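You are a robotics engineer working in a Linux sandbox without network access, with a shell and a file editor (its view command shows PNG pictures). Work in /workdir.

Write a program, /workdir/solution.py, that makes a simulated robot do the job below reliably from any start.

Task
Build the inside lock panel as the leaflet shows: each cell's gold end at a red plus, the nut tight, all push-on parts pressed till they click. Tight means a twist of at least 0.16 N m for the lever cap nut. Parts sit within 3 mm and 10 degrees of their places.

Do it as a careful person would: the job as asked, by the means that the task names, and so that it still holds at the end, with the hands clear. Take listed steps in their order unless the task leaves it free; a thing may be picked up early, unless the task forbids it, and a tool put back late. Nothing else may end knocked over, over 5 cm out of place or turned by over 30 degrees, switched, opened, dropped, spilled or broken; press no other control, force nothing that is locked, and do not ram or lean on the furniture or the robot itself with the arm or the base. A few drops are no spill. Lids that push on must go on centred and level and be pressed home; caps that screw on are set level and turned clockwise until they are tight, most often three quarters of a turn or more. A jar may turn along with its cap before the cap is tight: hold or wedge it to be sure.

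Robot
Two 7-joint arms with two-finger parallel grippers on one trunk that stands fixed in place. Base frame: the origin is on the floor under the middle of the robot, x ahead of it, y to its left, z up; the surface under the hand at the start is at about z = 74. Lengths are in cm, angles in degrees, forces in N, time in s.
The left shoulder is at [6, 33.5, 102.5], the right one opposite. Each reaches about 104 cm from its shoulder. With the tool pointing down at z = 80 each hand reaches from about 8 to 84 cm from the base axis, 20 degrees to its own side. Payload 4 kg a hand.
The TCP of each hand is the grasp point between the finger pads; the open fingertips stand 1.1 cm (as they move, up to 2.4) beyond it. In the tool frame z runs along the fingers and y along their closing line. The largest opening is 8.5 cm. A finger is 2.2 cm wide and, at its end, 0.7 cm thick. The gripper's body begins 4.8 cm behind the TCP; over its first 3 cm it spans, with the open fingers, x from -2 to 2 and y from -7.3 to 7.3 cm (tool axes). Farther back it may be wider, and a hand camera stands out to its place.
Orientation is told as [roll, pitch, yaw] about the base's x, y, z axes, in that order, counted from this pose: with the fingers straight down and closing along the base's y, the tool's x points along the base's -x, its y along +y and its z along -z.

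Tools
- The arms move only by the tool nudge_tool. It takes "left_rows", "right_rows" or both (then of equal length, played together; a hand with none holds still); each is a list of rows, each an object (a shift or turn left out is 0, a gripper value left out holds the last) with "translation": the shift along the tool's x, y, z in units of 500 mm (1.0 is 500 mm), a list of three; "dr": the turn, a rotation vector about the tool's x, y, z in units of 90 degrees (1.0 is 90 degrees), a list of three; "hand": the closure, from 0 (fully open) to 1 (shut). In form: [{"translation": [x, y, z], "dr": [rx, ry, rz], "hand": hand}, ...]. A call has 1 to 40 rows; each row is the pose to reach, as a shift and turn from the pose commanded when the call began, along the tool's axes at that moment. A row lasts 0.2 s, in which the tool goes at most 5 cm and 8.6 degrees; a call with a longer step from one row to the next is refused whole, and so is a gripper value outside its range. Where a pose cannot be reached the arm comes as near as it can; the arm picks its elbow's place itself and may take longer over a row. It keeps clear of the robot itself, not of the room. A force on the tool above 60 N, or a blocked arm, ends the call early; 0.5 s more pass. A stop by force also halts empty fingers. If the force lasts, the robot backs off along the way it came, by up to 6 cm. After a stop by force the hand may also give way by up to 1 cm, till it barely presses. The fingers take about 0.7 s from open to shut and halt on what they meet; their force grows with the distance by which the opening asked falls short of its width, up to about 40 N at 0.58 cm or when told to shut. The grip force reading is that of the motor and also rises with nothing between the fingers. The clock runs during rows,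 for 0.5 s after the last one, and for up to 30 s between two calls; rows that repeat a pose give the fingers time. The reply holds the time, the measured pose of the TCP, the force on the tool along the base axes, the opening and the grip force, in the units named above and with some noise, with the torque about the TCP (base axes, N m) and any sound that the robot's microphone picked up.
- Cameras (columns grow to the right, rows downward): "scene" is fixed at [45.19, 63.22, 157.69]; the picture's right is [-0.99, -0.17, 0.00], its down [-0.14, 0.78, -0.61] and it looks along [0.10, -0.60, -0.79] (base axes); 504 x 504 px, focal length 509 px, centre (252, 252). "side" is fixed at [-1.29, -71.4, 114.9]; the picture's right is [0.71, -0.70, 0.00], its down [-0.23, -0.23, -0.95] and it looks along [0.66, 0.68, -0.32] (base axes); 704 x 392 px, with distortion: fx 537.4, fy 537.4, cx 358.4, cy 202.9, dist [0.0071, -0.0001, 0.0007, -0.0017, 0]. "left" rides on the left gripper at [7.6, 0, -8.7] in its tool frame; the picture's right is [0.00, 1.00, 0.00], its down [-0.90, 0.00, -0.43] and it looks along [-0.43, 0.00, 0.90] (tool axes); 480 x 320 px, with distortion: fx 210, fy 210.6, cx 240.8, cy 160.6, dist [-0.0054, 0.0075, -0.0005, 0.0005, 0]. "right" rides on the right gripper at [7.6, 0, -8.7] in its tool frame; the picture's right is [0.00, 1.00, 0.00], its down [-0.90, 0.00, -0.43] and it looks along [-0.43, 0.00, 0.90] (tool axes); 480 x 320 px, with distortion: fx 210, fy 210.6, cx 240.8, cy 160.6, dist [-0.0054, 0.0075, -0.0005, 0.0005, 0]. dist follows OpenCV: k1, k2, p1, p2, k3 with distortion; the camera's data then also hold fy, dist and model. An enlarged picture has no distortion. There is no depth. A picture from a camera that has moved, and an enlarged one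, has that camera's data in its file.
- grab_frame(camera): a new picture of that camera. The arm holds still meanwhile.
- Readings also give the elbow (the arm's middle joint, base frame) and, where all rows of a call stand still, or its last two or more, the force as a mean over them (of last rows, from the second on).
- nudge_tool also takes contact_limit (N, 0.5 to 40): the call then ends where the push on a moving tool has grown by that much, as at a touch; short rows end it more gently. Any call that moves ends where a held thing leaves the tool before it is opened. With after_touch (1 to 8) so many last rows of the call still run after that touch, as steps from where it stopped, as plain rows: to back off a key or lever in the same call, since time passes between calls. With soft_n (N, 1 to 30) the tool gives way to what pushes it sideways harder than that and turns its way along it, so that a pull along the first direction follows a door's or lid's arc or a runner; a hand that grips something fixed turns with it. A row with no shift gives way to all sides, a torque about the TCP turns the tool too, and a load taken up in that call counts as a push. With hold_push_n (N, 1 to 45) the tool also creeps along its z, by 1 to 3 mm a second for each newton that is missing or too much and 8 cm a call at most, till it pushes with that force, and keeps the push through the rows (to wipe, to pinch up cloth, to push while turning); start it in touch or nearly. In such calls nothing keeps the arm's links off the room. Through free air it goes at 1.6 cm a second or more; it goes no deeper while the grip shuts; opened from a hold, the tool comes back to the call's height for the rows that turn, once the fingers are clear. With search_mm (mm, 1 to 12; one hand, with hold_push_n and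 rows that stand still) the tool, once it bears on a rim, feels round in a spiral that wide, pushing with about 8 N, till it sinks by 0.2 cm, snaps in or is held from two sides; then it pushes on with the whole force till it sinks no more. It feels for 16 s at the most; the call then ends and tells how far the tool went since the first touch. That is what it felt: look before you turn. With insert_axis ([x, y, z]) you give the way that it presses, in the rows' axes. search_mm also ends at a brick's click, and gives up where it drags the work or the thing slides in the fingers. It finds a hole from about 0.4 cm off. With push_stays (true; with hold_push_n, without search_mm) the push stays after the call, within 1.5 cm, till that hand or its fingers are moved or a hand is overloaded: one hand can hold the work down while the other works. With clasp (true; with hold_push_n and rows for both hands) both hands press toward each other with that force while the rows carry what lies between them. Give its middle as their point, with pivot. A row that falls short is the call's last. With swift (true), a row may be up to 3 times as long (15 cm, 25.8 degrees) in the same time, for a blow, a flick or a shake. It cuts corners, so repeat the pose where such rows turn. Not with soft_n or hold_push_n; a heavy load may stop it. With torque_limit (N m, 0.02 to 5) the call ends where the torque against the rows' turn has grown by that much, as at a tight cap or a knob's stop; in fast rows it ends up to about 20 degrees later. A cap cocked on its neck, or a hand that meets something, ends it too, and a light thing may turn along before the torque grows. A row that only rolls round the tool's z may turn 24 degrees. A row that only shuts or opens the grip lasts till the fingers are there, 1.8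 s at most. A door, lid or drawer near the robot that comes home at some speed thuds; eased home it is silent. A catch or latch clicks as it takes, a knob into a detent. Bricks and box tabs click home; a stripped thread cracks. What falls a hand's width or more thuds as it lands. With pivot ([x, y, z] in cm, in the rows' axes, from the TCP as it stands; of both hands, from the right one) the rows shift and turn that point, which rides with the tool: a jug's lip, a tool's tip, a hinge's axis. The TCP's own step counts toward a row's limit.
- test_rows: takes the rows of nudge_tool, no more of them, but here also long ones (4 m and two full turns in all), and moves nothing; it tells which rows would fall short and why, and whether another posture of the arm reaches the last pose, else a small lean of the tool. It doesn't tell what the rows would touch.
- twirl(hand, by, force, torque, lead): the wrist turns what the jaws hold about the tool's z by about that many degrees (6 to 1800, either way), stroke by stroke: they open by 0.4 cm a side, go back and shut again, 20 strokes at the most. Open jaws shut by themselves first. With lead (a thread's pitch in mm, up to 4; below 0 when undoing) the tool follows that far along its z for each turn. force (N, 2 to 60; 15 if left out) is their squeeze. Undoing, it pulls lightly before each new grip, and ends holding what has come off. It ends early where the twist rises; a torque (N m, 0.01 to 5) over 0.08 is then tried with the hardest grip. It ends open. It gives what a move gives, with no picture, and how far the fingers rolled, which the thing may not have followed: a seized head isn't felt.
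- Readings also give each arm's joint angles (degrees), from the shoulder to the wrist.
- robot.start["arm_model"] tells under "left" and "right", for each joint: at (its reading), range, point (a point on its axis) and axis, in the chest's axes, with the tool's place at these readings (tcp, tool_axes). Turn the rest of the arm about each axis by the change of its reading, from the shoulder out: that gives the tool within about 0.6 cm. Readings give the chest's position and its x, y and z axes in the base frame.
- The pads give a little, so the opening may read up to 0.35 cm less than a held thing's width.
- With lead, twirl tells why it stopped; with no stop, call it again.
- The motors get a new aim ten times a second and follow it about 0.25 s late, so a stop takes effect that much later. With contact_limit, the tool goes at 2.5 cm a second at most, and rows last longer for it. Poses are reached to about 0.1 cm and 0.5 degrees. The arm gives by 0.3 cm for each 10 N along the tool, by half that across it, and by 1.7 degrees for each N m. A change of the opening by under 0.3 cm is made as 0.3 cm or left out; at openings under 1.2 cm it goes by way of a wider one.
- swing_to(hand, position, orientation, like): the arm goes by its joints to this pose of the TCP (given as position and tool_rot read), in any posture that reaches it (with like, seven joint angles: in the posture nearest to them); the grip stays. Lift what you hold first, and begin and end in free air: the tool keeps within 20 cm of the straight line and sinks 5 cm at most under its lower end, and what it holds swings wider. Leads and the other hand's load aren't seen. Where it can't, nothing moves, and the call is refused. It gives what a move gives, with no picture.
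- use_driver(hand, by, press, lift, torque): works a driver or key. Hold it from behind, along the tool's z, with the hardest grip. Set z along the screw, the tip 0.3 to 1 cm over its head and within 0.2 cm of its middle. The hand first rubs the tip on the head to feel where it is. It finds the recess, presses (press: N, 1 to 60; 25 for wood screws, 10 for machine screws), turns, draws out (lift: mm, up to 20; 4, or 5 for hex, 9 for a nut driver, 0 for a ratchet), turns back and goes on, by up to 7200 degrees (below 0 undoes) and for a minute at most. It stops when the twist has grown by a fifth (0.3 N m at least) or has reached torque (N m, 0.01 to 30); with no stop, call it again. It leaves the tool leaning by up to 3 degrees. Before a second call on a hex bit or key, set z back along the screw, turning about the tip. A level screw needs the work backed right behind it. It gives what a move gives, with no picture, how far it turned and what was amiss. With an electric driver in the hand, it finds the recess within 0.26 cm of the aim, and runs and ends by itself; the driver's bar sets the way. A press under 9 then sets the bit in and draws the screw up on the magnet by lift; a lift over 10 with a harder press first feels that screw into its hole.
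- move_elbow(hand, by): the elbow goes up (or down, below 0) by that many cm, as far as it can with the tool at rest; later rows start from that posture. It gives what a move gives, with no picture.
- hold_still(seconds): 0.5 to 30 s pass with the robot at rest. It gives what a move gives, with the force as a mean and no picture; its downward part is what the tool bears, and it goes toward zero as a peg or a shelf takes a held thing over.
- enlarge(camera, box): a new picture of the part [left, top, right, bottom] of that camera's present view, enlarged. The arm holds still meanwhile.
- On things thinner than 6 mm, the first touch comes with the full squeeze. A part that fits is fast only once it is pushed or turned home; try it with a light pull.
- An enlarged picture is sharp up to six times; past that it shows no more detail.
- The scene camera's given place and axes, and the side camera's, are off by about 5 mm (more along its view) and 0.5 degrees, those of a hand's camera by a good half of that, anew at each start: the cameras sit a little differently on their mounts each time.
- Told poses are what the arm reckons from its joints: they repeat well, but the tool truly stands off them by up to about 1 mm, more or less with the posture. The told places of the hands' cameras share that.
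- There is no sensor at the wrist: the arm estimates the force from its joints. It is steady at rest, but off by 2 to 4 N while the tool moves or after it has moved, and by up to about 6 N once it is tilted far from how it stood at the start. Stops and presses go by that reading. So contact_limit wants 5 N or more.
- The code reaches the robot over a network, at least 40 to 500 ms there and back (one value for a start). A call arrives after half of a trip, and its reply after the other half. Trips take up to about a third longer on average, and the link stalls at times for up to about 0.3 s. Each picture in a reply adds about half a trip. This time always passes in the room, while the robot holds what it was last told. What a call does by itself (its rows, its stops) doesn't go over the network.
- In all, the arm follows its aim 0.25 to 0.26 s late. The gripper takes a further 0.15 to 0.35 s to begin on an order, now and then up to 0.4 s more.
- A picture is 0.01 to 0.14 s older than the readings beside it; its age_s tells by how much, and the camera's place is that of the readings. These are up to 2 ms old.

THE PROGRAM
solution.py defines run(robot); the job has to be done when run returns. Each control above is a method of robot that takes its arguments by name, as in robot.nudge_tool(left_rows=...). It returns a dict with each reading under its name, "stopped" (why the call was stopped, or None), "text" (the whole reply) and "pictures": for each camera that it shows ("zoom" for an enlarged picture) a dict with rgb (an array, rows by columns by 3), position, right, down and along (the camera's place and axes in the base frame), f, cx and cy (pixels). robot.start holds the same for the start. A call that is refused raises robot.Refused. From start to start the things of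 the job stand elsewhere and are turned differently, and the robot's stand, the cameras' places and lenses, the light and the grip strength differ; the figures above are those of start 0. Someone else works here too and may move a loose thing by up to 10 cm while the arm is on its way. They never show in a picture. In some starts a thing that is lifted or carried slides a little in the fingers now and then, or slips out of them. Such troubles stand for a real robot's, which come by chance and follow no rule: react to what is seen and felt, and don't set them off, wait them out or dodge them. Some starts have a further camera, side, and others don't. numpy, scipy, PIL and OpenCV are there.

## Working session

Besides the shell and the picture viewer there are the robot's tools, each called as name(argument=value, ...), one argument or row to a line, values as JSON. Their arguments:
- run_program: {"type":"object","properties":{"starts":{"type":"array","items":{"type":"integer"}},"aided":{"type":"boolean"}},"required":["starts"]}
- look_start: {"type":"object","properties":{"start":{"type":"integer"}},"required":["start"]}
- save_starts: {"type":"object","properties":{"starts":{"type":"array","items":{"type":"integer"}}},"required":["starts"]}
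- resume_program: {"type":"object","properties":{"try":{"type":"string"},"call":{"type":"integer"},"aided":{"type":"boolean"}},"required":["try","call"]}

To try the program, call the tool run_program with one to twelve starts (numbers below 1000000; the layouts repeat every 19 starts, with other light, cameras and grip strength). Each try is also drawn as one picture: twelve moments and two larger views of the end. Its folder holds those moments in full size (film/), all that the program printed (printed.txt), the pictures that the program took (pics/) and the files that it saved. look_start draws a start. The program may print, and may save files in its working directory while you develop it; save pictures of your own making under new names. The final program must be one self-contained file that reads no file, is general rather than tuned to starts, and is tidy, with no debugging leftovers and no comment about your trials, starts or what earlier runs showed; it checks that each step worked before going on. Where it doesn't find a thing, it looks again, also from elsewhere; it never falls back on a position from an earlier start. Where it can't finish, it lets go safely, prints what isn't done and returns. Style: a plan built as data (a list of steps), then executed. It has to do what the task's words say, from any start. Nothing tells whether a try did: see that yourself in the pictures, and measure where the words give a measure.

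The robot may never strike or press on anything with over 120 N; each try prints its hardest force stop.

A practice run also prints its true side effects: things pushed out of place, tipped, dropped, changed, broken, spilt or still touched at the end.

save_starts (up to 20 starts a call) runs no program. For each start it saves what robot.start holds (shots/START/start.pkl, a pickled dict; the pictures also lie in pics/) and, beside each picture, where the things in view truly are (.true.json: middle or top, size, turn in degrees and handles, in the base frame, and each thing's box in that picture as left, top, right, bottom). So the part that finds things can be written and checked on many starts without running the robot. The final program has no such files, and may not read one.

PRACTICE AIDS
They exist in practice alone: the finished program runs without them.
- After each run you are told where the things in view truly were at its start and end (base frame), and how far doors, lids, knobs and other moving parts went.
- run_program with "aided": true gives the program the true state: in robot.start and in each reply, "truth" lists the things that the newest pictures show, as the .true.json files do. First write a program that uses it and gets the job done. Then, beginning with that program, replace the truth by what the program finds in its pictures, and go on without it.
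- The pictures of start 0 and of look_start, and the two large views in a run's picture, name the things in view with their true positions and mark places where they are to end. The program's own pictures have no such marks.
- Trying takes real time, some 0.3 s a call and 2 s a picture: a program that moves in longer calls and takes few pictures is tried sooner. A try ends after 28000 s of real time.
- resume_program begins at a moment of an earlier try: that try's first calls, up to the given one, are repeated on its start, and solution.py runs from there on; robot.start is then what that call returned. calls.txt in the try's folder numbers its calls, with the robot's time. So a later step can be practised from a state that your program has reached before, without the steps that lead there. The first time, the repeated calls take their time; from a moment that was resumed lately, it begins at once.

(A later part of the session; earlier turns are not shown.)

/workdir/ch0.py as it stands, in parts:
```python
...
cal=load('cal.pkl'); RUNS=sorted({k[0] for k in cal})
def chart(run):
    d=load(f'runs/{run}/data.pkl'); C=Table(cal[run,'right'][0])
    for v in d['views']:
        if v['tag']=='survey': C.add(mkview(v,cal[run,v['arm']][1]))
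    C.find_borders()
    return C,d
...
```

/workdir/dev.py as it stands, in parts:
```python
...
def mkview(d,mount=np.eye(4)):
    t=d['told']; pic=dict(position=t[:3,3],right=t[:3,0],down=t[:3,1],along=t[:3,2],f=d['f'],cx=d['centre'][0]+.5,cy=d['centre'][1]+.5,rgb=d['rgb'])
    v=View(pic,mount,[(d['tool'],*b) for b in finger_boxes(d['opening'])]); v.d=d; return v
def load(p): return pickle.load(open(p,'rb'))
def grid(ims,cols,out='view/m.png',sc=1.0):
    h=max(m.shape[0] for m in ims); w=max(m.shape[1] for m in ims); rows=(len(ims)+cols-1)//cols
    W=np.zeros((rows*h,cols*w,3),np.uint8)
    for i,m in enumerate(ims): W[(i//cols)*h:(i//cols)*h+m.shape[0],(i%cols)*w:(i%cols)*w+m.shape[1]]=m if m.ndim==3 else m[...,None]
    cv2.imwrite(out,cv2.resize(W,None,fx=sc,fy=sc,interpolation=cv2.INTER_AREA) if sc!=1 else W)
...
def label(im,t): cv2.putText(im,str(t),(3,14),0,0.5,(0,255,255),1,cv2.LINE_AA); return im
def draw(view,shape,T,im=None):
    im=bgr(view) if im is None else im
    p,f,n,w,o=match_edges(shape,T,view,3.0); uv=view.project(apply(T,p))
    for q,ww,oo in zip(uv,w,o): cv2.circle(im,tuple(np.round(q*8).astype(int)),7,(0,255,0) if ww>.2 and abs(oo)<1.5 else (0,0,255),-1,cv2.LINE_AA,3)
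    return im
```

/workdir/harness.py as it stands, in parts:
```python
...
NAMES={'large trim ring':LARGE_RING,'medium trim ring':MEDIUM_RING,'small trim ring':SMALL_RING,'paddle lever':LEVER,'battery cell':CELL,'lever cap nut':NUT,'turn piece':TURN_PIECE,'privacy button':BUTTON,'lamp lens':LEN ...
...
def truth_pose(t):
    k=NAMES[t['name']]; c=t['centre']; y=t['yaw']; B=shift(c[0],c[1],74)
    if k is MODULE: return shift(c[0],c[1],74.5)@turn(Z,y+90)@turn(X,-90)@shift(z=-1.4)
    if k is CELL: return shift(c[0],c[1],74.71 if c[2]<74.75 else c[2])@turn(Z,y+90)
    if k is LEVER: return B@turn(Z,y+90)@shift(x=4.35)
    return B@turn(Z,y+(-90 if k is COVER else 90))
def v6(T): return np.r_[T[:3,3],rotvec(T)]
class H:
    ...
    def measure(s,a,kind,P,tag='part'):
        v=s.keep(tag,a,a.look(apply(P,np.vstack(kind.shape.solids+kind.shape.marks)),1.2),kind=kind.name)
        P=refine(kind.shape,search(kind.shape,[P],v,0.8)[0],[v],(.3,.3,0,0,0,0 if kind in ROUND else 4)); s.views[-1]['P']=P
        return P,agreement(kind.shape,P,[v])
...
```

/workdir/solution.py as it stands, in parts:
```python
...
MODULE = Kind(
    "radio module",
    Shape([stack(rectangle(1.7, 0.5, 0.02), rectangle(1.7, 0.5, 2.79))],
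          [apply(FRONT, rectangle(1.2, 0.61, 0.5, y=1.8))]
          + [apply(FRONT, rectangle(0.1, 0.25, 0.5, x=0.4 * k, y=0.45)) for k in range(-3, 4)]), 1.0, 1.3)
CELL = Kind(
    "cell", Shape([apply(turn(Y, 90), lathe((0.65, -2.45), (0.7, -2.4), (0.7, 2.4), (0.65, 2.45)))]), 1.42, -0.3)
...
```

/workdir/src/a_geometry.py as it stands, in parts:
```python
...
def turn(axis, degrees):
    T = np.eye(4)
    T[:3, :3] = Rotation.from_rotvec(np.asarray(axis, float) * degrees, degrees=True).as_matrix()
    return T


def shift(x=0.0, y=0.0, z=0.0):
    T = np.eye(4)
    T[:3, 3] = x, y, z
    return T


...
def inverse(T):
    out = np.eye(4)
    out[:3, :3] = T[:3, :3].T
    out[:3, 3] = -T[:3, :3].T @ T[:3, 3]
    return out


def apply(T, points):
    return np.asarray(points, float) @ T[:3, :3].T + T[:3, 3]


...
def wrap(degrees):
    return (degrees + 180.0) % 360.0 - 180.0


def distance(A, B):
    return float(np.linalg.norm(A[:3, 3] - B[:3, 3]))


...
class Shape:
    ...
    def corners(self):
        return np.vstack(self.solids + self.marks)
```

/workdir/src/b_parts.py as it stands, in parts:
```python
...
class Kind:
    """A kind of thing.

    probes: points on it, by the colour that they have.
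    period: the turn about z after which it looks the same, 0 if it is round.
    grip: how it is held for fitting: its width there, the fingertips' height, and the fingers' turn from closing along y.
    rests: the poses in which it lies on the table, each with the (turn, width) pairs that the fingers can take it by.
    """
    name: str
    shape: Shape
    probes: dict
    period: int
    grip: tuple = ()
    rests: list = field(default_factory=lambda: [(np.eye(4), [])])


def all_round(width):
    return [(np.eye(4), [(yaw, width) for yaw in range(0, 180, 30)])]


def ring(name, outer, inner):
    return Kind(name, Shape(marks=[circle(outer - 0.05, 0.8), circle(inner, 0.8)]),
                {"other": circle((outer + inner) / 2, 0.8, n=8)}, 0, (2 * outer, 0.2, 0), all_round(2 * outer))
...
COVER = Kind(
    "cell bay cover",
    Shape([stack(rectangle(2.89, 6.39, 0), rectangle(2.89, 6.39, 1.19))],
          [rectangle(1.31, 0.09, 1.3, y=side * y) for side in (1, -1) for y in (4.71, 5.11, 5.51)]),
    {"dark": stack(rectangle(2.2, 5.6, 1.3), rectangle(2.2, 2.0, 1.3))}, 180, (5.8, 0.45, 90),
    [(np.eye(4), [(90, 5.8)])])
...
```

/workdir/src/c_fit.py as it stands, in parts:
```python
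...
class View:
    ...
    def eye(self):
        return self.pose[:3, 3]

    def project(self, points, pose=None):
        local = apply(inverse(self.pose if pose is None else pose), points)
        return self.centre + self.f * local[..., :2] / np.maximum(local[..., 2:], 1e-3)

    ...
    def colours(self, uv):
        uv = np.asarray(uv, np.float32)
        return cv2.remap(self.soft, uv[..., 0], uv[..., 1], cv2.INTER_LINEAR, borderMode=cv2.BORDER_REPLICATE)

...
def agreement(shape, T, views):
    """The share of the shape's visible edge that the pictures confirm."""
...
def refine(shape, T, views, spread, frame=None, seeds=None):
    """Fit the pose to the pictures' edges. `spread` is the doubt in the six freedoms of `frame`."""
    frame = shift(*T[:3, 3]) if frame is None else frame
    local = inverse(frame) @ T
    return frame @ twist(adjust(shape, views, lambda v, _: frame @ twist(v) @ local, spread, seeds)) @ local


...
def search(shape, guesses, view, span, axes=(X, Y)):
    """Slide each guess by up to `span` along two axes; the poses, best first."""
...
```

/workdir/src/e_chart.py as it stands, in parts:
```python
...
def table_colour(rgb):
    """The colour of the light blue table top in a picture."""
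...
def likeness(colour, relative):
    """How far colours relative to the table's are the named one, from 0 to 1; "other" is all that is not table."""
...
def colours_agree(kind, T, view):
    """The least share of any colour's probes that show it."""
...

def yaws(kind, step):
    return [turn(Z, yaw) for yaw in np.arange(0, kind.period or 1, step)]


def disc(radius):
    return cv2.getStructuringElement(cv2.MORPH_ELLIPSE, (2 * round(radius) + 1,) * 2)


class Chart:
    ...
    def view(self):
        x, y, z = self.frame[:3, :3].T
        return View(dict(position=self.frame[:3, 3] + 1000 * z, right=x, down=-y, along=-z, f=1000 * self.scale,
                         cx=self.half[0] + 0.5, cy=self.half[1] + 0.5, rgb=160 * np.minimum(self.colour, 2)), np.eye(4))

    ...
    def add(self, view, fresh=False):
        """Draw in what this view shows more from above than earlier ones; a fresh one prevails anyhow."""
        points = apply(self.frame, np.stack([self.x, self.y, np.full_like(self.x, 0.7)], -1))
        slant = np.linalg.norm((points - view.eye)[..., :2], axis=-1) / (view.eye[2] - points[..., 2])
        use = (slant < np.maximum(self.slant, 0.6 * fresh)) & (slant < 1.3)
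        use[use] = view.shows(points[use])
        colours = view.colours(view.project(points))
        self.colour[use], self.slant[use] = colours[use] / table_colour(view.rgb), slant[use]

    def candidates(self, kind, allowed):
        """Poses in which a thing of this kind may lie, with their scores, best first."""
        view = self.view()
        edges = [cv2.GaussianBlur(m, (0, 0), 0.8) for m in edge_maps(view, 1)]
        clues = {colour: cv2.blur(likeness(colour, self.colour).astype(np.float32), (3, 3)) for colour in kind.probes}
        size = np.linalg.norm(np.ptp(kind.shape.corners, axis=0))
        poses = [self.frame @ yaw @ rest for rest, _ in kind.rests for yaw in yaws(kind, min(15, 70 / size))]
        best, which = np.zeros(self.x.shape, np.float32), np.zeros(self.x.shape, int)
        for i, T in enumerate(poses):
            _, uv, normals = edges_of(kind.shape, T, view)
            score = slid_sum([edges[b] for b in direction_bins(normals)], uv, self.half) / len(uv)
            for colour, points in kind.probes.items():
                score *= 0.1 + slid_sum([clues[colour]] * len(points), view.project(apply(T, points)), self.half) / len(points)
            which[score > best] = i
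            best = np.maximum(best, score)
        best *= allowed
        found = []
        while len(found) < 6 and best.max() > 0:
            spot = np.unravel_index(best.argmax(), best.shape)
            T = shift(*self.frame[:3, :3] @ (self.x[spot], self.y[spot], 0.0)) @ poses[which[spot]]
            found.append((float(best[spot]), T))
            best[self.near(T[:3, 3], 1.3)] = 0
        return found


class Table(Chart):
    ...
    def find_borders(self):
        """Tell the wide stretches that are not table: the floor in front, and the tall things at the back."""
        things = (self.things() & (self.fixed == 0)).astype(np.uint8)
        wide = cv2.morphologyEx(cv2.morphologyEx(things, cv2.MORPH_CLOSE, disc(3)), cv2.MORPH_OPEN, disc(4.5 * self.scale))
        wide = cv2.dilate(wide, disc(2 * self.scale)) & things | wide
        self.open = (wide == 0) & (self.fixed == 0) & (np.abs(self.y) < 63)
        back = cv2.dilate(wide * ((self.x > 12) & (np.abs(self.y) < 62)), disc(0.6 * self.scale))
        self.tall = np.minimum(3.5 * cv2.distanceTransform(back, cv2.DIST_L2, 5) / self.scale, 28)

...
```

View /workdir/view/m.png

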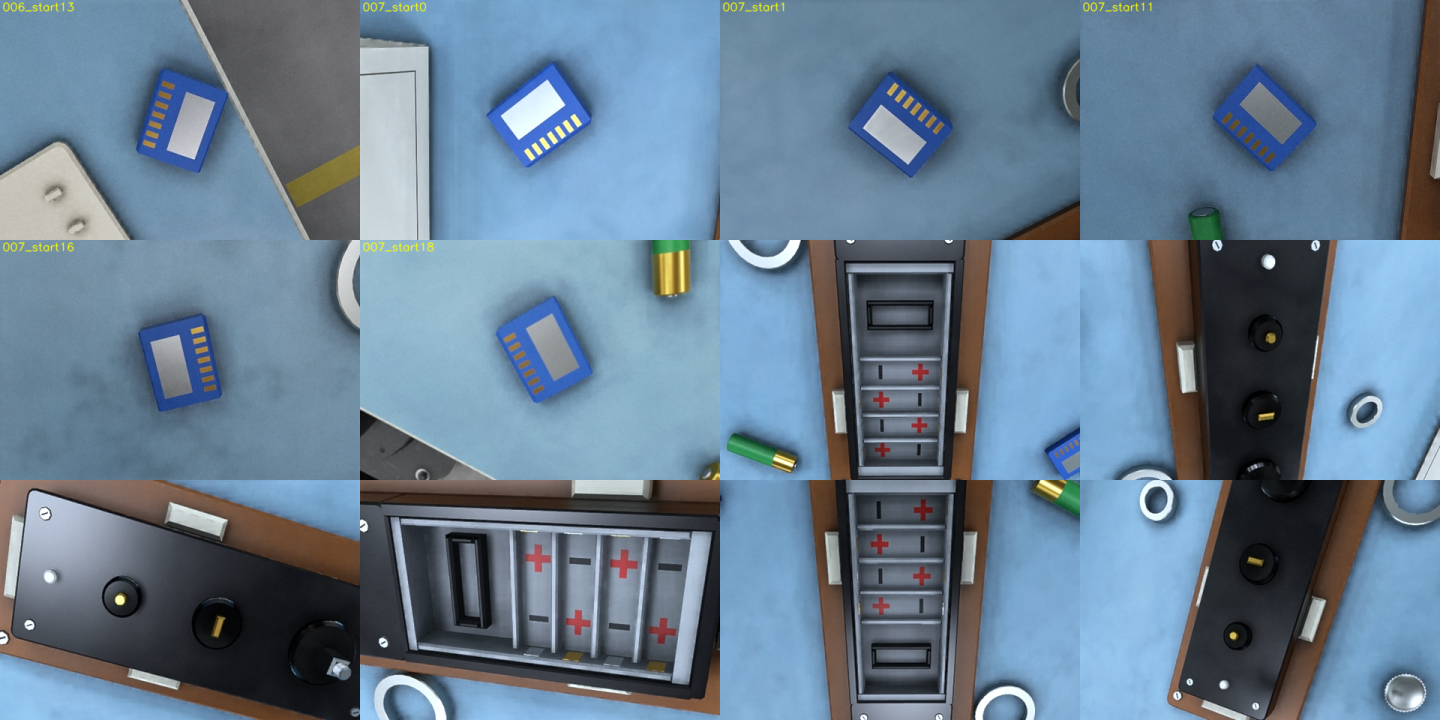

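```bash
cd /workdir; cat exp.py; ls runs/016_start3 runs/012_start3 | head -30; for r in 009_start0 010_start0 011_start3 012_start3 013_start3 014_start3 015_start3; do echo == $r; cut -c1-170 runs/$r/printed.txt | head -42; done | head -190
```

```text
def run(robot):
    h=H(robot); a=h.R; h.use(a)
    try:
        kind=MODULE; P=h.find(kind); tip=shift(z=-tip_length(3.4))
        def G(tilt,flip):
            g=turn(X,90-tilt)@turn(Z,90+180*flip)@DOWN
            low=1.1*np.sin(np.radians(tilt))
            c=np.array([0,0.5-0.15-low,2.1-1.1*np.cos(np.radians(tilt))])
            return shift(*c)@g@tip
        opts=[(a.ease(P@G(t,f)),t,f) for t,f in((55,0),(55,1),(45,0),(45,1),(35,0),(35,1))]
        print([(round(e,2),t,f,round((P@G(t,f))[2,0],2),round(angle((P@G(t,f))[:3,2],-Z))) for e,t,f in opts])
        cells=sorted((truth_pose(t) for t in h.truth.values() if t['name']=='battery cell'),key=lambda P:P[1,3])
        for i,P in enumerate(cells):
            S=shift(0,SLOTS[i],2.58)@turn(Z,180*(i%2==0))
            held=h.pick(a,CELL,P,seats=[a.panel@S],room=1.0)
            held,T=h.lower(a,CELL,held,shift(z=(1.0,0.4,1.0,1.0)[i])@S,0.8)
            a.grip(1.42+0.4); h.keep('after',a,a.look(apply(a.panel@S,(0,0,0)),3.5)); print([(t['centre'],t['tilt']) for t in h.link.readings['truth'] if t['name']=='battery cell'])
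            h.press(a,S,0,0.72); h.after(a,S); h.tr('battery cell')
        S=shift(0,BAY,3.2)
        held=h.pick(a,COVER,h.find(COVER),seats=[a.panel@S,a.panel@S@turn(Z,180)])
        S=max((S,S@turn(Z,180)),key=lambda S:a.ease(a.panel@S@inverse(held)))
        held,T=h.lower(a,COVER,held,shift(z=-0.1)@S,1.2); h.push(a,8); h.say('push',a,held)
        a.grip(7); h.press(a,S,0,1.3); h.after(a,S,7); h.tr(COVER.name)
    finally: h.save()
runs/012_start3:
calls.txt
data.pkl
film
film.png
log.txt
pics
printed.txt
solution.py

runs/016_start3:
calls.txt
data.pkl
film
film.png
log.txt
pics
printed.txt
solution.py
== 009_start0
left [ 0.12 -0.02 -0.01  0.05  0.   -0.03] [ 0.09 -0.24 -0.39 -0.25 -0.18  0.06]
large trim ring ag 1.0 stop stopped in row 6 (left hand): the force on the tool changed by as much as was asked; the commanded pose now lies on the row's line, as far alo
   hand [-0.17 -0.36 -0.   -0.04 -0.01 -0.  ] free [-0.11 -0.4  -0.1 ] y -0.34 ag 0.09
   hand [-0.42 -0.4  -0.01 -0.02  0.59  0.  ] free [-0.44 -0.38  0.  ] y -0.75 ag 0.15
    lowered z 7.14 F [0.9, 1.0, 5.2] ["left joints allow a turn about the tool's z of: [190.0, -190.0]", 'stops so far: 1, the hardest at 76 N', "stopped in row 4 (left h
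    push z 7.13 F [-1.9, 3.0, 12.5] ["left joints allow a turn about the tool's z of: [190.0, -190.0]", 'stops so far: 1, the hardest at 76 N']
    touch z 3.69 F [1.0, 0.2, 0.0] ["left joints allow a turn about the tool's z of: [190.0, -200.0]", 'stops so far: 1, the hardest at 76 N']
    push 15 z 3.55 F [-2.5, 2.8, 15.6] ["left joints allow a turn about the tool's z of: [190.0, -200.0]", 'stops so far: 1, the hardest at 76 N']
    push 30 z 3.55 F [-10.9, 5.9, 30.5] ["left joints allow a turn about the tool's z of: [190.0, -200.0]", 'stops so far: 1, the hardest at 76 N']
    push 42 z 3.54 F [-14.4, 8.6, 42.4] ["left joints allow a turn about the tool's z of: [190.0, -200.0]", 'stops so far: 1, the hardest at 76 N']
    touch z 3.55 F [-6.6, 3.2, 25.6] ["left joints allow a turn about the tool's z of: [190.0, -200.0]", 'stops so far: 1, the hardest at 76 N']
medium trim ring ag 0.99 stop None open 0.0 32.0 at [ 0.07 -0.01 -0.03]
   hand [-0.23 -0.34 -0.   -0.02  0.4   0.  ] free [-0.25 -0.37  0.02] y -0.33 ag 0.21
   hand [ 0.28 -0.46  0.   -0.03 -0.39 -0.  ] free [ 0.26 -0.47  0.03] y -0.79 ag 0.16
    lowered z 4.74 F [0.8, 0.9, 0.1] ["left joints allow a turn about the tool's z of: [190.0, -200.0]", 'stops so far: 1, the hardest at 76 N', "stopped in row 8 (left h
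    push z 4.72 F [-3.9, 3.2, 12.5] ["left joints allow a turn about the tool's z of: [190.0, -210.0]", 'stops so far: 1, the hardest at 76 N']
    touch z 3.68 F [2.8, 0.3, -1.3] ["left joints allow a turn about the tool's z of: [190.0, -210.0]", 'stops so far: 1, the hardest at 76 N']
    push 15 z 3.54 F [-4.9, 3.6, 16.3] ["left joints allow a turn about the tool's z of: [190.0, -210.0]", 'stops so far: 1, the hardest at 76 N']
    push 30 z 3.56 F [-10.3, 6.1, 29.9] ["left joints allow a turn about the tool's z of: [190.0, -210.0]", 'stops so far: 1, the hardest at 76 N']
    push 42 z 3.56 F [-15.3, 8.6, 42.6] ["left joints allow a turn about the tool's z of: [190.0, -210.0]", 'stops so far: 1, the hardest at 76 N']
    touch z 3.56 F [-6.8, 5.1, 25.1] ["left joints allow a turn about the tool's z of: [190.0, -210.0]", 'stops so far: 1, the hardest at 76 N']
turn piece ag 0.82 stop None open 0.87 39.9 at [ 0.04 -0.1   0.03]
   hand [ 0.02 -0.16  0.01  0.12 -0.24 -0.53] free [-0.04 -0.17  0.14] y -0.08 ag 0.89
   hand [ 0.03  0.1   0.01 -0.05  0.37  0.47] free [0.02 0.1  0.03] y 0.01 ag 0.92
    lowered z 5.51 F [1.2, 0.1, 1.0] ["left joints allow a turn about the tool's z of: [220.0, -170.0]", 'stops so far: 1, the hardest at 76 N', "stopped in row 7 (left h
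    push z 5.51 F [-3.4, 1.9, 11.8] ["left joints allow a turn about the tool's z of: [220.0, -170.0]", 'stops so far: 1, the hardest at 76 N']
    touch z 6.16 F [2.0, -1.2, 3.8] ["left joints allow a turn about the tool's z of: [220.0, -170.0]", 'stops so far: 1, the hardest at 76 N']
    push 15 z 6.12 F [-0.5, -1.2, 14.7] ["left joints allow a turn about the tool's z of: [220.0, -170.0]", 'stops so far: 1, the hardest at 76 N']
    push 30 z 6.1 F [-4.2, 1.0, 30.6] ["left joints allow a turn about the tool's z of: [220.0, -170.0]", 'stops so far: 1, the hardest at 76 N']
    push 42 z 6.09 F [-8.6, 3.5, 42.0] ["left joints allow a turn about the tool's z of: [220.0, -170.0]", 'stops so far: 1, the hardest at 76 N']
    touch z 6.1 F [1.0, -1.6, 30.2] ["left joints allow a turn about the tool's z of: [220.0, -170.0]", 'stops so far: 1, the hardest at 76 N']
paddle lever ag 0.93 stop None open 3.2 39.8 at [ 0.    0.02 -0.1 ]
   hand [-0.02 -0.05 -0.    0.04 -1.05 -0.48] free [-0.03 -0.05  0.  ] y -0.07 ag 0.8
   hand [ 0.2   0.09 -0.02  0.03 -0.4  -0.09] free [ 0.24  0.09 -0.07] y 0.02 ag 0.78
    lowered z 7.99 F [2.4, -0.3, 0.6] ["left joints allow a turn about the tool's z of: [220.0, -160.0]", 'stops so far: 1, the hardest at 76 N', "stopped in row 5 (left 
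    push z 7.99 F [-1.9, -0.2, 12.0] ["left joints allow a turn about the tool's z of: [220.0, -160.0]", 'stops so far: 1, the hardest at 76 N']
    touch z 7.01 F [1.8, 1.7, 1.2] ["left joints allow a turn about the tool's z of: [220.0, -160.0]", 'stops so far: 1, the hardest at 76 N', "stopped in row 10 (left ha
    push 15 z 4.93 F [0.4, 1.1, 3.0] ["left joints allow a turn about the tool's z of: [220.0, -160.0]", 'stops so far: 1, the hardest at 76 N']
    push 30 z 4.35 F [-5.0, 4.0, 29.7] ["left joints allow a turn about the tool's z of: [220.0, -170.0]", 'stops so far: 1, the hardest at 76 N']
    push 42 z 4.35 F [-9.0, 5.5, 41.8] ["left joints allow a turn about the tool's z of: [220.0, -170.0]", 'stops so far: 1, the hardest at 76 N']
    touch z 4.37 F [1.4, 0.3, 1.6] ["left joints allow a turn about the tool's z of: [220.0, -160.0]", 'stops so far: 1, the hardest at 76 N', "stopped in row 10 (left ha
== 010_start0
[64.16, 6.83, 82.86] [0.2, -0.4, -180.0] [-3.4, 1.9, 11.8] 0.87
[{'name': 'turn piece', 'centre': [64.0, 6.9, 80.6], 'size': [2.8, 2.8, 2.1], 'yaw': -90.0, 'tilt': 0, 'foot_top_z': [79.5, 81.6]}, {'name': 'inside panel shell', 'centre
== 011_start3
left [-0.05  0.19 -0.14  0.08 -0.01 -0.03] [ 0.02 -0.14 -0.34 -0.02  0.2   0.33]
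large trim ring ag 0.84 0.9 [-0.    0.01  0.  ] stop None open 4.69 at [-0.01  0.03  0.05]
   hand [ 0.01 -0.12 -0.   -0.34  0.11 -0.  ] free [ 0.01 -0.12 -0.  ] y -0.16 ag 0.93
   hand [-0.05  0.09 -0.02  0.14 -0.29 -0.  ] free [-0.04  0.09 -0.03] y -0.07 ag 0.91
    lowered z 3.52 F [0.4, 0.0, 2.8] 
    push z 3.52 F [-1.1, 1.3, 8.0] 
    touch z 4.37 F [-0.6, 0.6, 0.9] ['stopped in row 12 (left hand)']
    push 10 z 4.36 F [-3.9, 2.6, 9.6] 
    push 20 z 4.35 F [-7.8, 4.8, 20.6] 
    push 30 z 4.34 F [-11.1, 6.5, 29.9] 
    push 42 z 4.36 F [-13.5, 8.1, 41.3] 
    touch z 4.35 F [-1.1, 1.2, 1.9] ['stopped in row 5 (left hand)']
    truth [('large tri', [59.1, 6.1, 77.9], 0, [77.5, 78.3]), ('inside pa', [59.1, 5.0, 78.1], 0, [74.8, 81.4])]
medium trim ring ag 1.0 0.97 [-0.03  0.05  0.  ] stop None open 3.64 at [-0.05 -0.03  0.02]
   hand [ 0.07 -0.12 -0.02 -0.13  0.11 -0.  ] free [ 0.08 -0.12 -0.04] y -0.12 ag 0.92
   hand [-0.06 -0.01  0.    0.02 -0.09 -0.  ] free [-0.06 -0.01  0.  ] y -0.13 ag 0.89
    lowered z 3.51 F [0.1, 1.0, 3.7] 
    push z 3.51 F [-0.5, 0.7, 8.2] 
    touch z 4.35 F [-0.8, -0.7, 3.0] ['stopped in row 12 (left hand)']
    push 10 z 4.35 F [-3.3, 0.7, 10.9] 
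    push 20 z 4.34 F [-5.9, 1.1, 19.8] 
    push 30 z 4.35 F [-8.1, 2.9, 28.8] 
    push 42 z 4.34 F [-12.2, 4.8, 42.7] 
    touch z 4.38 F [-0.7, -0.3, 4.4] ['stopped in row 5 (left hand)']
    truth [('medium tr', [59.1, 11.7, 77.9], 0, [77.5, 78.3]), ('inside pa', [59.1, 4.9, 78.1], 0, [74.8, 81.4])]
small trim ring ag 0.99 0.93 [-0.01  0.05  0.  ] stop None open 2.96 at [-0.01  0.02  0.02]
   hand [ 0.02 -0.03 -0.   -0.03  0.37  0.  ] free [ 0.03 -0.03 -0.01] y -0.1 ag 0.97
   hand [-0.04 -0.   -0.02 -0.13 -0.24 -0.  ] free [-0.02 -0.01 -0.05] y -0.11 ag 0.93
    lowered z 3.51 F [-1.3, 0.6, 4.6] 
    push z 3.5 F [-2.4, 1.1, 7.8] 
    touch z 4.36 F [-1.9, 0.2, 1.4] ['stopped in row 11 (left hand)']
    push 10 z 4.34 F [-2.3, 1.9, 12.0] 
    push 20 z 4.33 F [-4.0, 1.5, 19.8] 
    push 30 z 4.34 F [-7.3, 2.3, 30.0] 
    push 42 z 4.34 F [-11.4, 3.7, 41.8] 
    touch z 4.38 F [-1.8, -0.9, 1.3] ['stopped in row 5 (left hand)']
    truth [('small tri', [59.1, 16.5, 77.9], 0, [77.5, 78.3]), ('inside pa', [59.1, 4.9, 78.1], 0, [74.8, 81.4])]
lamp lens ag 0.92 0.89 [0.03 0.03 0.  ] stop None open 1.39 at [ 0.01 -0.09 -0.02]
   hand [-0.15 -0.17  0.06  0.08 -1.21 -0.  ] free [-0.2  -0.17  0.13] y -0.12 ag 0.93
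   hand [ 0.01 -0.02  0.03  0.06  0.36  0.  ] free [-0.01 -0.02  0.05] y -0.13 ag 0.92
    lowered z 3.47 F [0.5, 0.6, 1.4] 
    push z 3.45 F [-0.9, 0.4, 7.4] 
== 012_start3
Traceback (most recent call last):
  File "solution.py", line 614, in run
    held=h.pick(a,kind,h.find(kind)); held,T=h.lower(a,kind,held,S,1.2)
  File "solution.py", line 565, in pick
    P,ag=s.measure(a,kind,P); T=P@G
         ~~~~~~~~~^^^^^^^^^^
  File "solution.py", line 557, in measure
    v=s.keep(tag,a,a.look(apply(P,np.vstack(kind.shape.solids+kind.shape.marks)),1.2),kind=kind.name)
                   ~~~~~~^^^^^^^^^^^^^^^^^^^^^^^^^^^^^^^^^^^^^^^^^^^^^^^^^^^^^^^^^^^^
  File "solution.py", line 493, in look
    full = self.link.robot.start["pictures"][self.name]
           ~~~~~~~~~~~~~~~~~~~~~~~~~~~~~~~~~^^^^^^^^^^^
KeyError: 'left'
== 013_start3
privacy button ag 0.7 0.66 [0.02 0.04 0.  ] stop None open 2.28 at [-0.07  0.06  0.04]
   hand [0.04 0.04 0.02 0.08 1.49 0.  ] free [0.03 0.04 0.03] y -0.05 ag 0.77
   hand [-0.01 -0.07  0.01 -0.1  -0.13  0.  ] free [-0.02 -0.07  0.01] y -0.12 ag 0.84
    lowered z 4.38 F [-0.5, 1.4, 4.0] 
    push z 4.37 F [-1.8, 1.0, 7.4] 
    touch z 6.09 F [-0.2, -0.3, 2.2] ['stopped in row 10 (left hand)']
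    push 10 z 6.07 F [-2.9, 0.5, 10.2] 
    push 20 z 6.05 F [-6.2, 1.8, 19.8] 
    push 30 z 5.96 F [-11.2, 3.2, 29.8] ['heard: snap']
    push 42 z 5.95 F [-15.3, 4.5, 41.3] 
    touch z 5.98 F [-0.8, 0.0, 2.3] ['stopped in row 4 (left hand)']
    truth [('privacy b', [59.1, 16.5, 79.1], 0, [78.3, 79.9]), ('inside pa', [59.1, 4.9, 78.1], 0, [74.8, 81.4])]
lever cap nut ag 0.81 0.77 [-0.01  0.    0.  ] stop None open 2.58 at [-0.02  0.04 -0.  ]
   hand [-0.   -0.06  0.02  0.06 -0.22 -0.  ] free [-0.07 -0.06  0.09] y -0.1 ag 0.83
   hand [-0.02 -0.03 -0.02 -0.27  1.4   0.  ] free [ 0.04 -0.03 -0.07] y -0.13 ag 0.89
    lowered z 7.32 F [-0.9, 0.7, 0.5] ['stopped in row 9 (left hand)']
    push z 7.32 F [-2.5, 1.4, 5.0] 
    twirl z 7.12 F [0.4, 1.6, -0.7] ['fingers rolled: 720.0', 'strokes: 5']
528.9 [-0.21, -0.03, -0.08] 3.88
    truth [('paddle le', [54.6, 6.1, 79.4], 2, [78.0, 80.8]), ('lever cap', [59.0, 6.1, 81.8], 0, [81.1, 82.5]), ('inside pa', [59.0, 4.9, 78.1], 0, [74.8, 81.4])]
    twirl z 6.89 F [0.8, 1.2, 1.1] ['fingers rolled: 720.0', 'strokes: 5']
589.1 [-0.14, 0.25, -0.11] 3.88
    truth [('paddle le', [54.7, 6.2, 79.4], 2, [78.0, 80.8]), ('lever cap', [59.1, 6.2, 81.6], 0, [80.9, 82.3]), ('inside pa', [59.1, 5.0, 78.1], 0, [74.8, 81.4])]
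    twirl z 6.66 F [-0.4, 0.4, -0.4] ['fingers rolled: 720.0', 'strokes: 5']
649.4 [-0.01, -0.08, 0.03] 3.84
    truth [('paddle le', [54.8, 6.3, 79.5], 0, [78.3, 80.7]), ('lever cap', [59.1, 6.3, 81.4], 0, [80.7, 82.1]), ('inside pa', [59.1, 5.1, 78.1], 0, [74.8, 81.4])]
== 014_start3
    twirl z 6.65 F [-1.4, -0.4, 0.1] ['fingers rolled: 11.0', 'strokes: 2', 'stopped: the twist at the wrist rose to the torque asked for']
672.2 [0.11, -0.2, -0.06] 3.84 {'stopped': 'the twist at the wrist rose to the torque asked for', 'time_s': 672.2, 'fingers rolled': 11.0, 'strokes': 2, 'pictures': {}}
    truth [('paddle le', [54.7, 6.3, 79.5], 0, [78.3, 80.7]), ('lever cap', [59.1, 6.3, 81.4], 0, [80.7, 82.1]), ('inside pa', [59.1, 5.1, 78.1], 0, [74.8, 81.4])]
    twirl z 6.67 F [-0.7, -0.9, 1.4] ['fingers rolled: 2.0', 'strokes: 2', 'stopped: the twist at the wrist rose to the torque asked for']
684.4 [0.16, -0.19, -0.02] 3.84 {'stopped': 'the twist at the wrist rose to the torque asked for', 'time_s': 684.4, 'fingers rolled': 2.0, 'strokes': 2, 'pictures': {}}
    truth [('paddle le', [54.7, 6.3, 79.5], 0, [78.3, 80.7]), ('lever cap', [59.1, 6.3, 81.4], 0, [80.7, 82.1]), ('inside pa', [59.1, 5.1, 78.1], 0, [74.8, 81.4])]
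== 015_start3
[0.13, -0.19, -0.04] 15.4
133.4/118:0.02 132.9/117:0.18 132.4/117:0.18 132.0/117:0.08 131.6/116:0.09 130.7/116:0.23 130.4/115:0.16 130.1/115:0.25 128.0/113:0.22 126.1/112:0.22 124.1/110:0.34 121.9
```

```bash
cd /workdir; python - <<'E'
import re
p='src/e_chart.py'; s=open(p).read()
s=s.replace('''        colours = view.colours(view.project(points))
        self.colour[use], self.slant[use] = colours[use] / table_colour(view.rgb), slant[use]
''','''        colours = view.colours(view.project(points)) / table_colour(view.rgb)
        bare = (use & (likeness("other", colours) < 1)).astype(np.float32)[..., None]
        shade, share = (cv2.blur(v, (8 * self.scale + 1,) * 2) + 0.03 for v in (colours * bare, bare.repeat(3, 2)))
        self.colour[use], self.slant[use] = (colours * share / shade)[use], slant[use]
''')
s=s.replace('''        wide = cv2.dilate(wide, disc(2 * self.scale)) & things | wide
        self.open = (wide == 0) & (self.fixed == 0) & (np.abs(self.y) < 63)
        back = cv2.dilate(wide * ((self.x > 12) & (np.abs(self.y) < 62)), disc(0.6 * self.scale))
''','''        self.open = (wide == 0) & (self.fixed == 0) & (np.abs(self.y) < 63) & (self.x < 28)
        wide |= cv2.dilate(wide, disc(2 * self.scale)) & things
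        back = cv2.dilate(wide * ((self.x > 12) & (np.abs(self.y) < 62)) | (self.x > 28), disc(0.6 * self.scale))
''')
open(p,'w').write(s)
E
cat > /tmp/b.py <<'E'
from ch0 import *
for run in RUNS[:4]:
    C,d=chart(run)
    for k in (MODULE,CELL):
        tr=[truth_pose(t) for t in d['truth'] if NAMES.get(t['name']) is k]
        t=time.time(); cs=C.candidates(k,C.open); print(run,k.name,round(time.time()-t,1))
        for s,T in cs[:5 if k is CELL else 2]:
            P=min(tr,key=lambda P:distance(P,T)); print('   ',round(s,2),v6(inverse(P)@T))
E
./py /tmp/b.py; ./py ch0.py
```

```text
006_start13 radio module 0.9
    0.53 [  -0.13    0.51    0.71    4.57  125.12 -125.15]
    0.37 [  -0.14    0.51    2.04    4.57  125.12 -125.15]
006_start13 cell 0.4
    0.73 [-0.03  0.02 -0.6  -0.02  0.    0.19]
    0.59 [-0.05 -0.01 -0.01 -0.02 -0.    1.57]
    0.56 [   0.19    0.12   -0.01   -0.02    0.02 -176.16]
    0.52 [-0.02 -0.14 -0.   -0.01  0.02  4.18]
    0.09 [-1.35 -0.02 -0.01 -0.02 -0.    1.57]
007_start0 radio module 0.9
    0.46 [   0.04    0.52    1.81    7.44 -123.72  123.66]
    0.4 [ 0.06  0.52  0.38 89.86 -6.38  6.31]
007_start0 cell 0.5
    0.58 [ 0.04  0.04 -0.    0.02  0.04  4.04]
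    0.56 [-0.08 -0.05  0.    0.02  0.04  7.04]
    0.52 [ 0.1  -0.27  0.01 -0.03 -0.04  6.48]
    0.47 [-0.14  0.23 -0.01 -0.05 -0.01 -4.79]
    0.07 [-1.01  0.41  0.01 -0.02 -0.04 -6.77]
007_start1 radio module 0.9
    0.47 [   0.15    0.5     0.79    6.47 -124.22  124.22]
    0.37 [   0.13    0.5     2.14    9.68  122.56 -122.56]
007_start1 cell 0.4
    0.56 [-0.23 -0.03  0.    0.01 -0.    3.5 ]
    0.53 [-0.08 -0.13  0.    0.01  0.    5.01]
    0.5 [ 0.06  0.14  0.   -0.01 -0.01 -5.54]
    0.45 [ 0.1   0.12 -0.39  0.   -0.01 -4.76]
    0.07 [-1.23  0.48  0.    0.01  0.    5.01]
007_start11 radio module 0.9
    0.47 [  -0.11    0.51    1.84    2.05 -126.3   126.32]
    0.34 [  -0.06    0.51    0.51    2.05 -126.3   126.32]
007_start11 cell 0.5
    0.66 [-0.14  0.07  0.   -0.03 -0.01  0.11]
    0.63 [-0.15 -0.09 -0.01  0.01 -0.03  0.26]
    0.59 [ 0.2   0.11 -0.01  0.02  0.02 -1.95]
    0.58 [-0.23  0.12 -0.   -0.03  0.   -0.4 ]
    0.08 [-0.86 -0.65 -0.01  0.03  0.02 11.3 ]
large trim ring 0.2 81/34 82/29 89/32 87/29 91/29 42/28 93/31 91/27 93/30 91/33 85/27 89/29
medium trim ring 0.2 75/41 70/47 91/47 86/56 92/48 80/38 90/52 65/58 70/52 86/51 88/44 89/41
small trim ring 0.2 88/60 77/61 70/70 84/60 89/69 62/59 84/64 85/57 86/59 86/58 85/55 86/60
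paddle lever 1.2 59/46 50/49 50/48 56/48 52/50 49/44 60/49 65/51 53/50 55/47 60/48 62/55
cell 0.4 0/56 47/0 45/7 58/5 53/0 48/5 52/5 56/5 51/5 50/6 54/6 5/51
lever cap nut 0.2 83/82 69/77 69/82 80/79 74/83 69/80 79/82 76/81 72/75 73/81 70/61 68/82
turn piece 0.3 79/58 67/52 80/53 80/67 58/69 81/59 72/60 74/57 82/68 72/62 73/64 64/53
privacy button 0.2 81/8 70/7 81/6 75/7 82/6 79/6 81/6 81/7 56/6 82/6 45/6 81/6
lamp lens 0.2 79/44 77/44 78/54 76/48 73/52 71/44 77/43 76/47 76/51 70/40 77/44 79/55
radio module 0.9 0/53 0/46 0/47 0/47 0/50 0/50 0/47 0/49 0/51 0/44 0/22 0/47
cell bay cover 1.1 52/35 58/40 51/35 56/35 57/36 56/37 54/37 55/38 55/35 53/36 57/38 54/37
```

View /workdir/view/m.png

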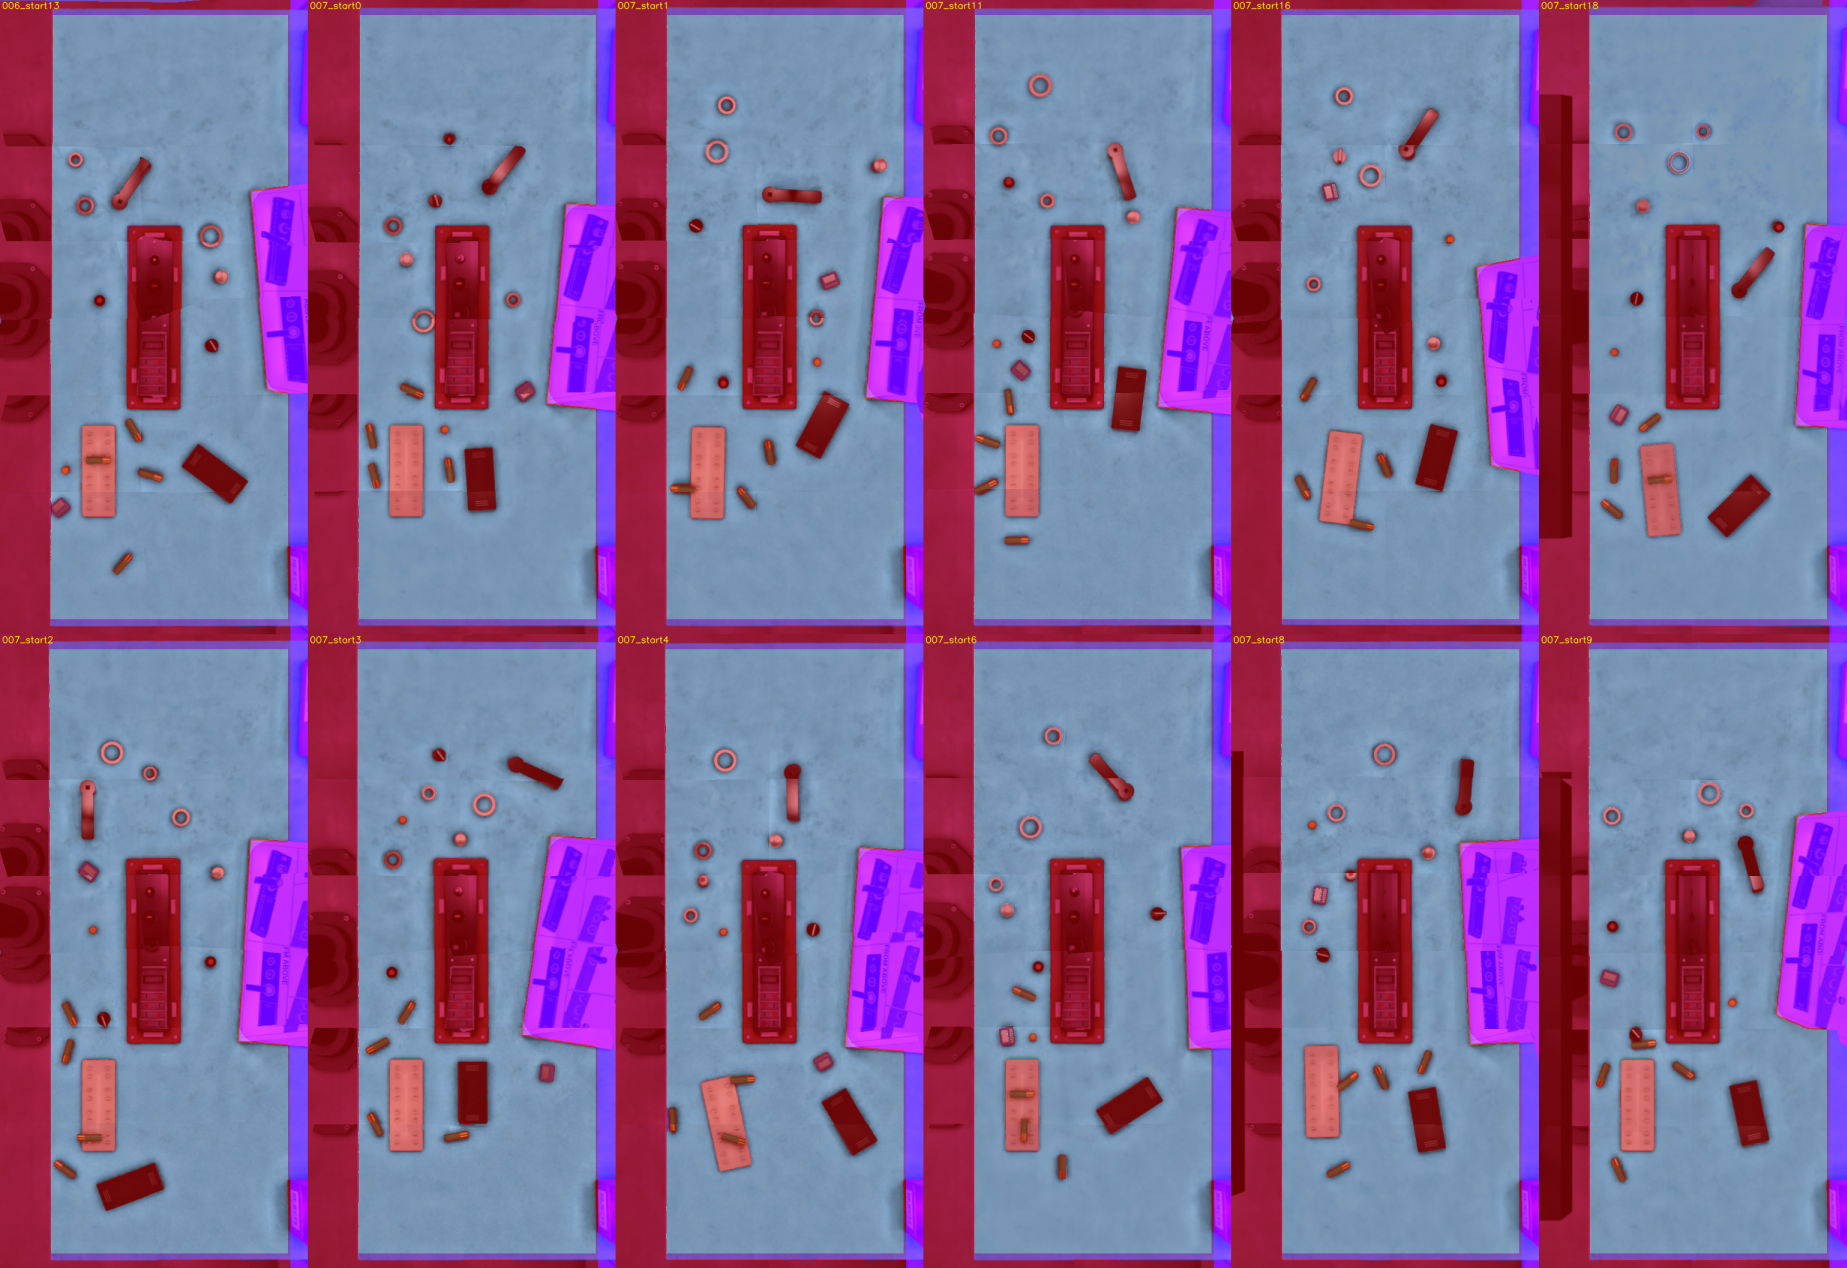

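```bash
cd /workdir; python - <<'E'
p='src/e_chart.py'; s=open(p).read()
s=s.replace('''def yaws(kind, step):
    return [turn(Z, yaw) for yaw in np.arange(0, kind.period or 1, step)]
''','''def measure(kind, T, views, seed=None):
    """The pose of a thing that lies near T, and how well the pictures confirm it."""
    spread = (0.5, 0.5, 0.0, 0.0, 0.0, 6.0 if kind.period else 0.0)
    T = refine(kind.shape, T if seed is None else seed, views, spread)
    return T, agreement(kind.shape, T, views) * (colours_agree(kind, T, views[-1]) > 0.45)


def recognise(kind, view, spot):
    """The best pose for a thing of this kind near a spot on the table, and how well the picture confirms it."""
    guesses = search(kind.shape, [shift(*spot) @ T for T in kind.ways_to_lie()], view, 2.0)
    return max((measure(kind, T, [view]) for T in guesses[:8]), key=lambda result: result[1])
''')
s=s.replace('''        size = np.linalg.norm(np.ptp(kind.shape.corners, axis=0))
        poses = [self.frame @ yaw @ rest for rest, _ in kind.rests for yaw in yaws(kind, min(15, 70 / size))]
''','''        poses = [self.frame @ T for T in kind.ways_to_lie()]
''')
open(p,'w').write(s)
p='src/b_parts.py'; s=open(p).read()
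s=s.replace('''    rests: list = field(default_factory=lambda: [(np.eye(4), [])])
''','''    rests: list = field(default_factory=lambda: [(np.eye(4), [])])

    def ways_to_lie(self):
        """Its rests, turned in steps that are fine enough to recognise it by."""
        step = min(15, 70 / np.linalg.norm(np.ptp(self.shape.corners, axis=0)))
        middle = self.shape.corners.mean(0)
        centred = [shift(*-apply(rest, middle)[:2]) @ rest for rest, _ in self.rests]
        return [turn(Z, yaw) @ rest for rest in centred for yaw in np.arange(0, self.period or 1, step)]
''')
open(p,'w').write(s)
E
cat > rec0.py <<'E'
from ch0 import *
KINDS=list(dict.fromkeys(NAMES.values())); conf={}; errs={}; T0=time.time(); bad=[]
for run in RUNS:
    d=load(f'runs/{run}/data.pkl')
    for v in d['views']:
        if v['tag']!='part' or v['thing']['name'] not in NAMES: continue
        pan,M=cal[run,v['arm']]; w=mkview(v,M); k0=NAMES[v['thing']['name']]; P=truth_pose(v['thing']); c=np.r_[v['thing']['centre'][:2],pan[2,3]]+(0.5,-0.4,0)
        for k in (KINDS if len(sys.argv)>1 else [k0]):
            if k is not k0 and (k0 in (MODULE,CELL,COVER) or KINDS.index(k)>99): continue
            T,ag=recognise(k,w,c); conf.setdefault((k.name,k0.name),[]).append(ag)
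            if k is k0:
                e=v6(inverse(P)@T); r=np.linalg.norm(e[3:])
                if k.period: r=abs(wrap(r*360/k.period))*k.period/360
                else: r=0
                errs.setdefault(k.name,[]).append((np.linalg.norm((T-P)[:2,3]),r))
                if ag<0.62 or r>8 or errs[k.name][-1][0]>0.4: bad.append(label(draw(w,k.shape,T),f'{run} {ag:.2f} {r:.0f} z{P[2,3]}'))
print(time.time()-T0)
for k in KINDS:
    print(k.name,'true',np.sort(conf[k.name,k.name])[:4],'err',np.max(errs[k.name],0),'false',sorted([(round(max(v),2),b) for (a,b),v in conf.items() if a==k.name and b!=a])[-2:])
if bad: grid(bad[:20],5,sc=0.65)
print(len(bad))
E
./py rec0.py all
```

```text
113.00321412086487
large trim ring true [0.98 0.99 1.   1.  ] err [0.18 0.  ] false [(np.float64(0.16), 'privacy button'), (np.float64(0.29), 'paddle lever')]
medium trim ring true [0.98 1.   1.   1.  ] err [0.18 0.  ] false [(np.float64(0.36), 'large trim ring'), (np.float64(0.37), 'paddle lever')]
small trim ring true [0.89 0.99 0.99 1.  ] err [0.19 0.  ] false [(np.float64(0.47), 'medium trim ring'), (np.float64(0.52), 'lever cap nut')]
paddle lever true [0.38 0.46 0.46 0.46] err [  8.37 179.95] false [(0.37, 'privacy button'), (np.float64(0.4), 'small trim ring')]
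cell true [0.45 0.45 0.46 0.46] err [  0.45 177.33] false [(np.float64(0.0), 'small trim ring'), (np.float64(0.54), 'turn piece')]
lever cap nut true [0.58 0.67 0.7  0.71] err [0.21 0.  ] false [(0.51, 'turn piece'), (0.62, 'privacy button')]
turn piece true [0.79 0.83 0.85 0.89] err [0.21 1.38] false [(np.float64(0.43), 'small trim ring'), (0.55, 'lever cap nut')]
privacy button true [0.73 0.73 0.73 0.73] err [0.21 0.  ] false [(np.float64(0.0), 'small trim ring'), (np.float64(0.0), 'turn piece')]
lamp lens true [0.85 0.92 0.92 0.97] err [0.17 0.  ] false [(np.float64(0.0), 'small trim ring'), (np.float64(0.0), 'turn piece')]
radio module true [0.47 0.5  0.52 0.53] err [  0.45 176.99] false [(np.float64(0.0), 'small trim ring'), (np.float64(0.0), 'turn piece')]
cell bay cover true [0.97 0.97 0.98 0.98] err [0.25 0.68] false [(np.float64(0.2), 'lamp lens'), (np.float64(0.22), 'paddle lever')]
43
```

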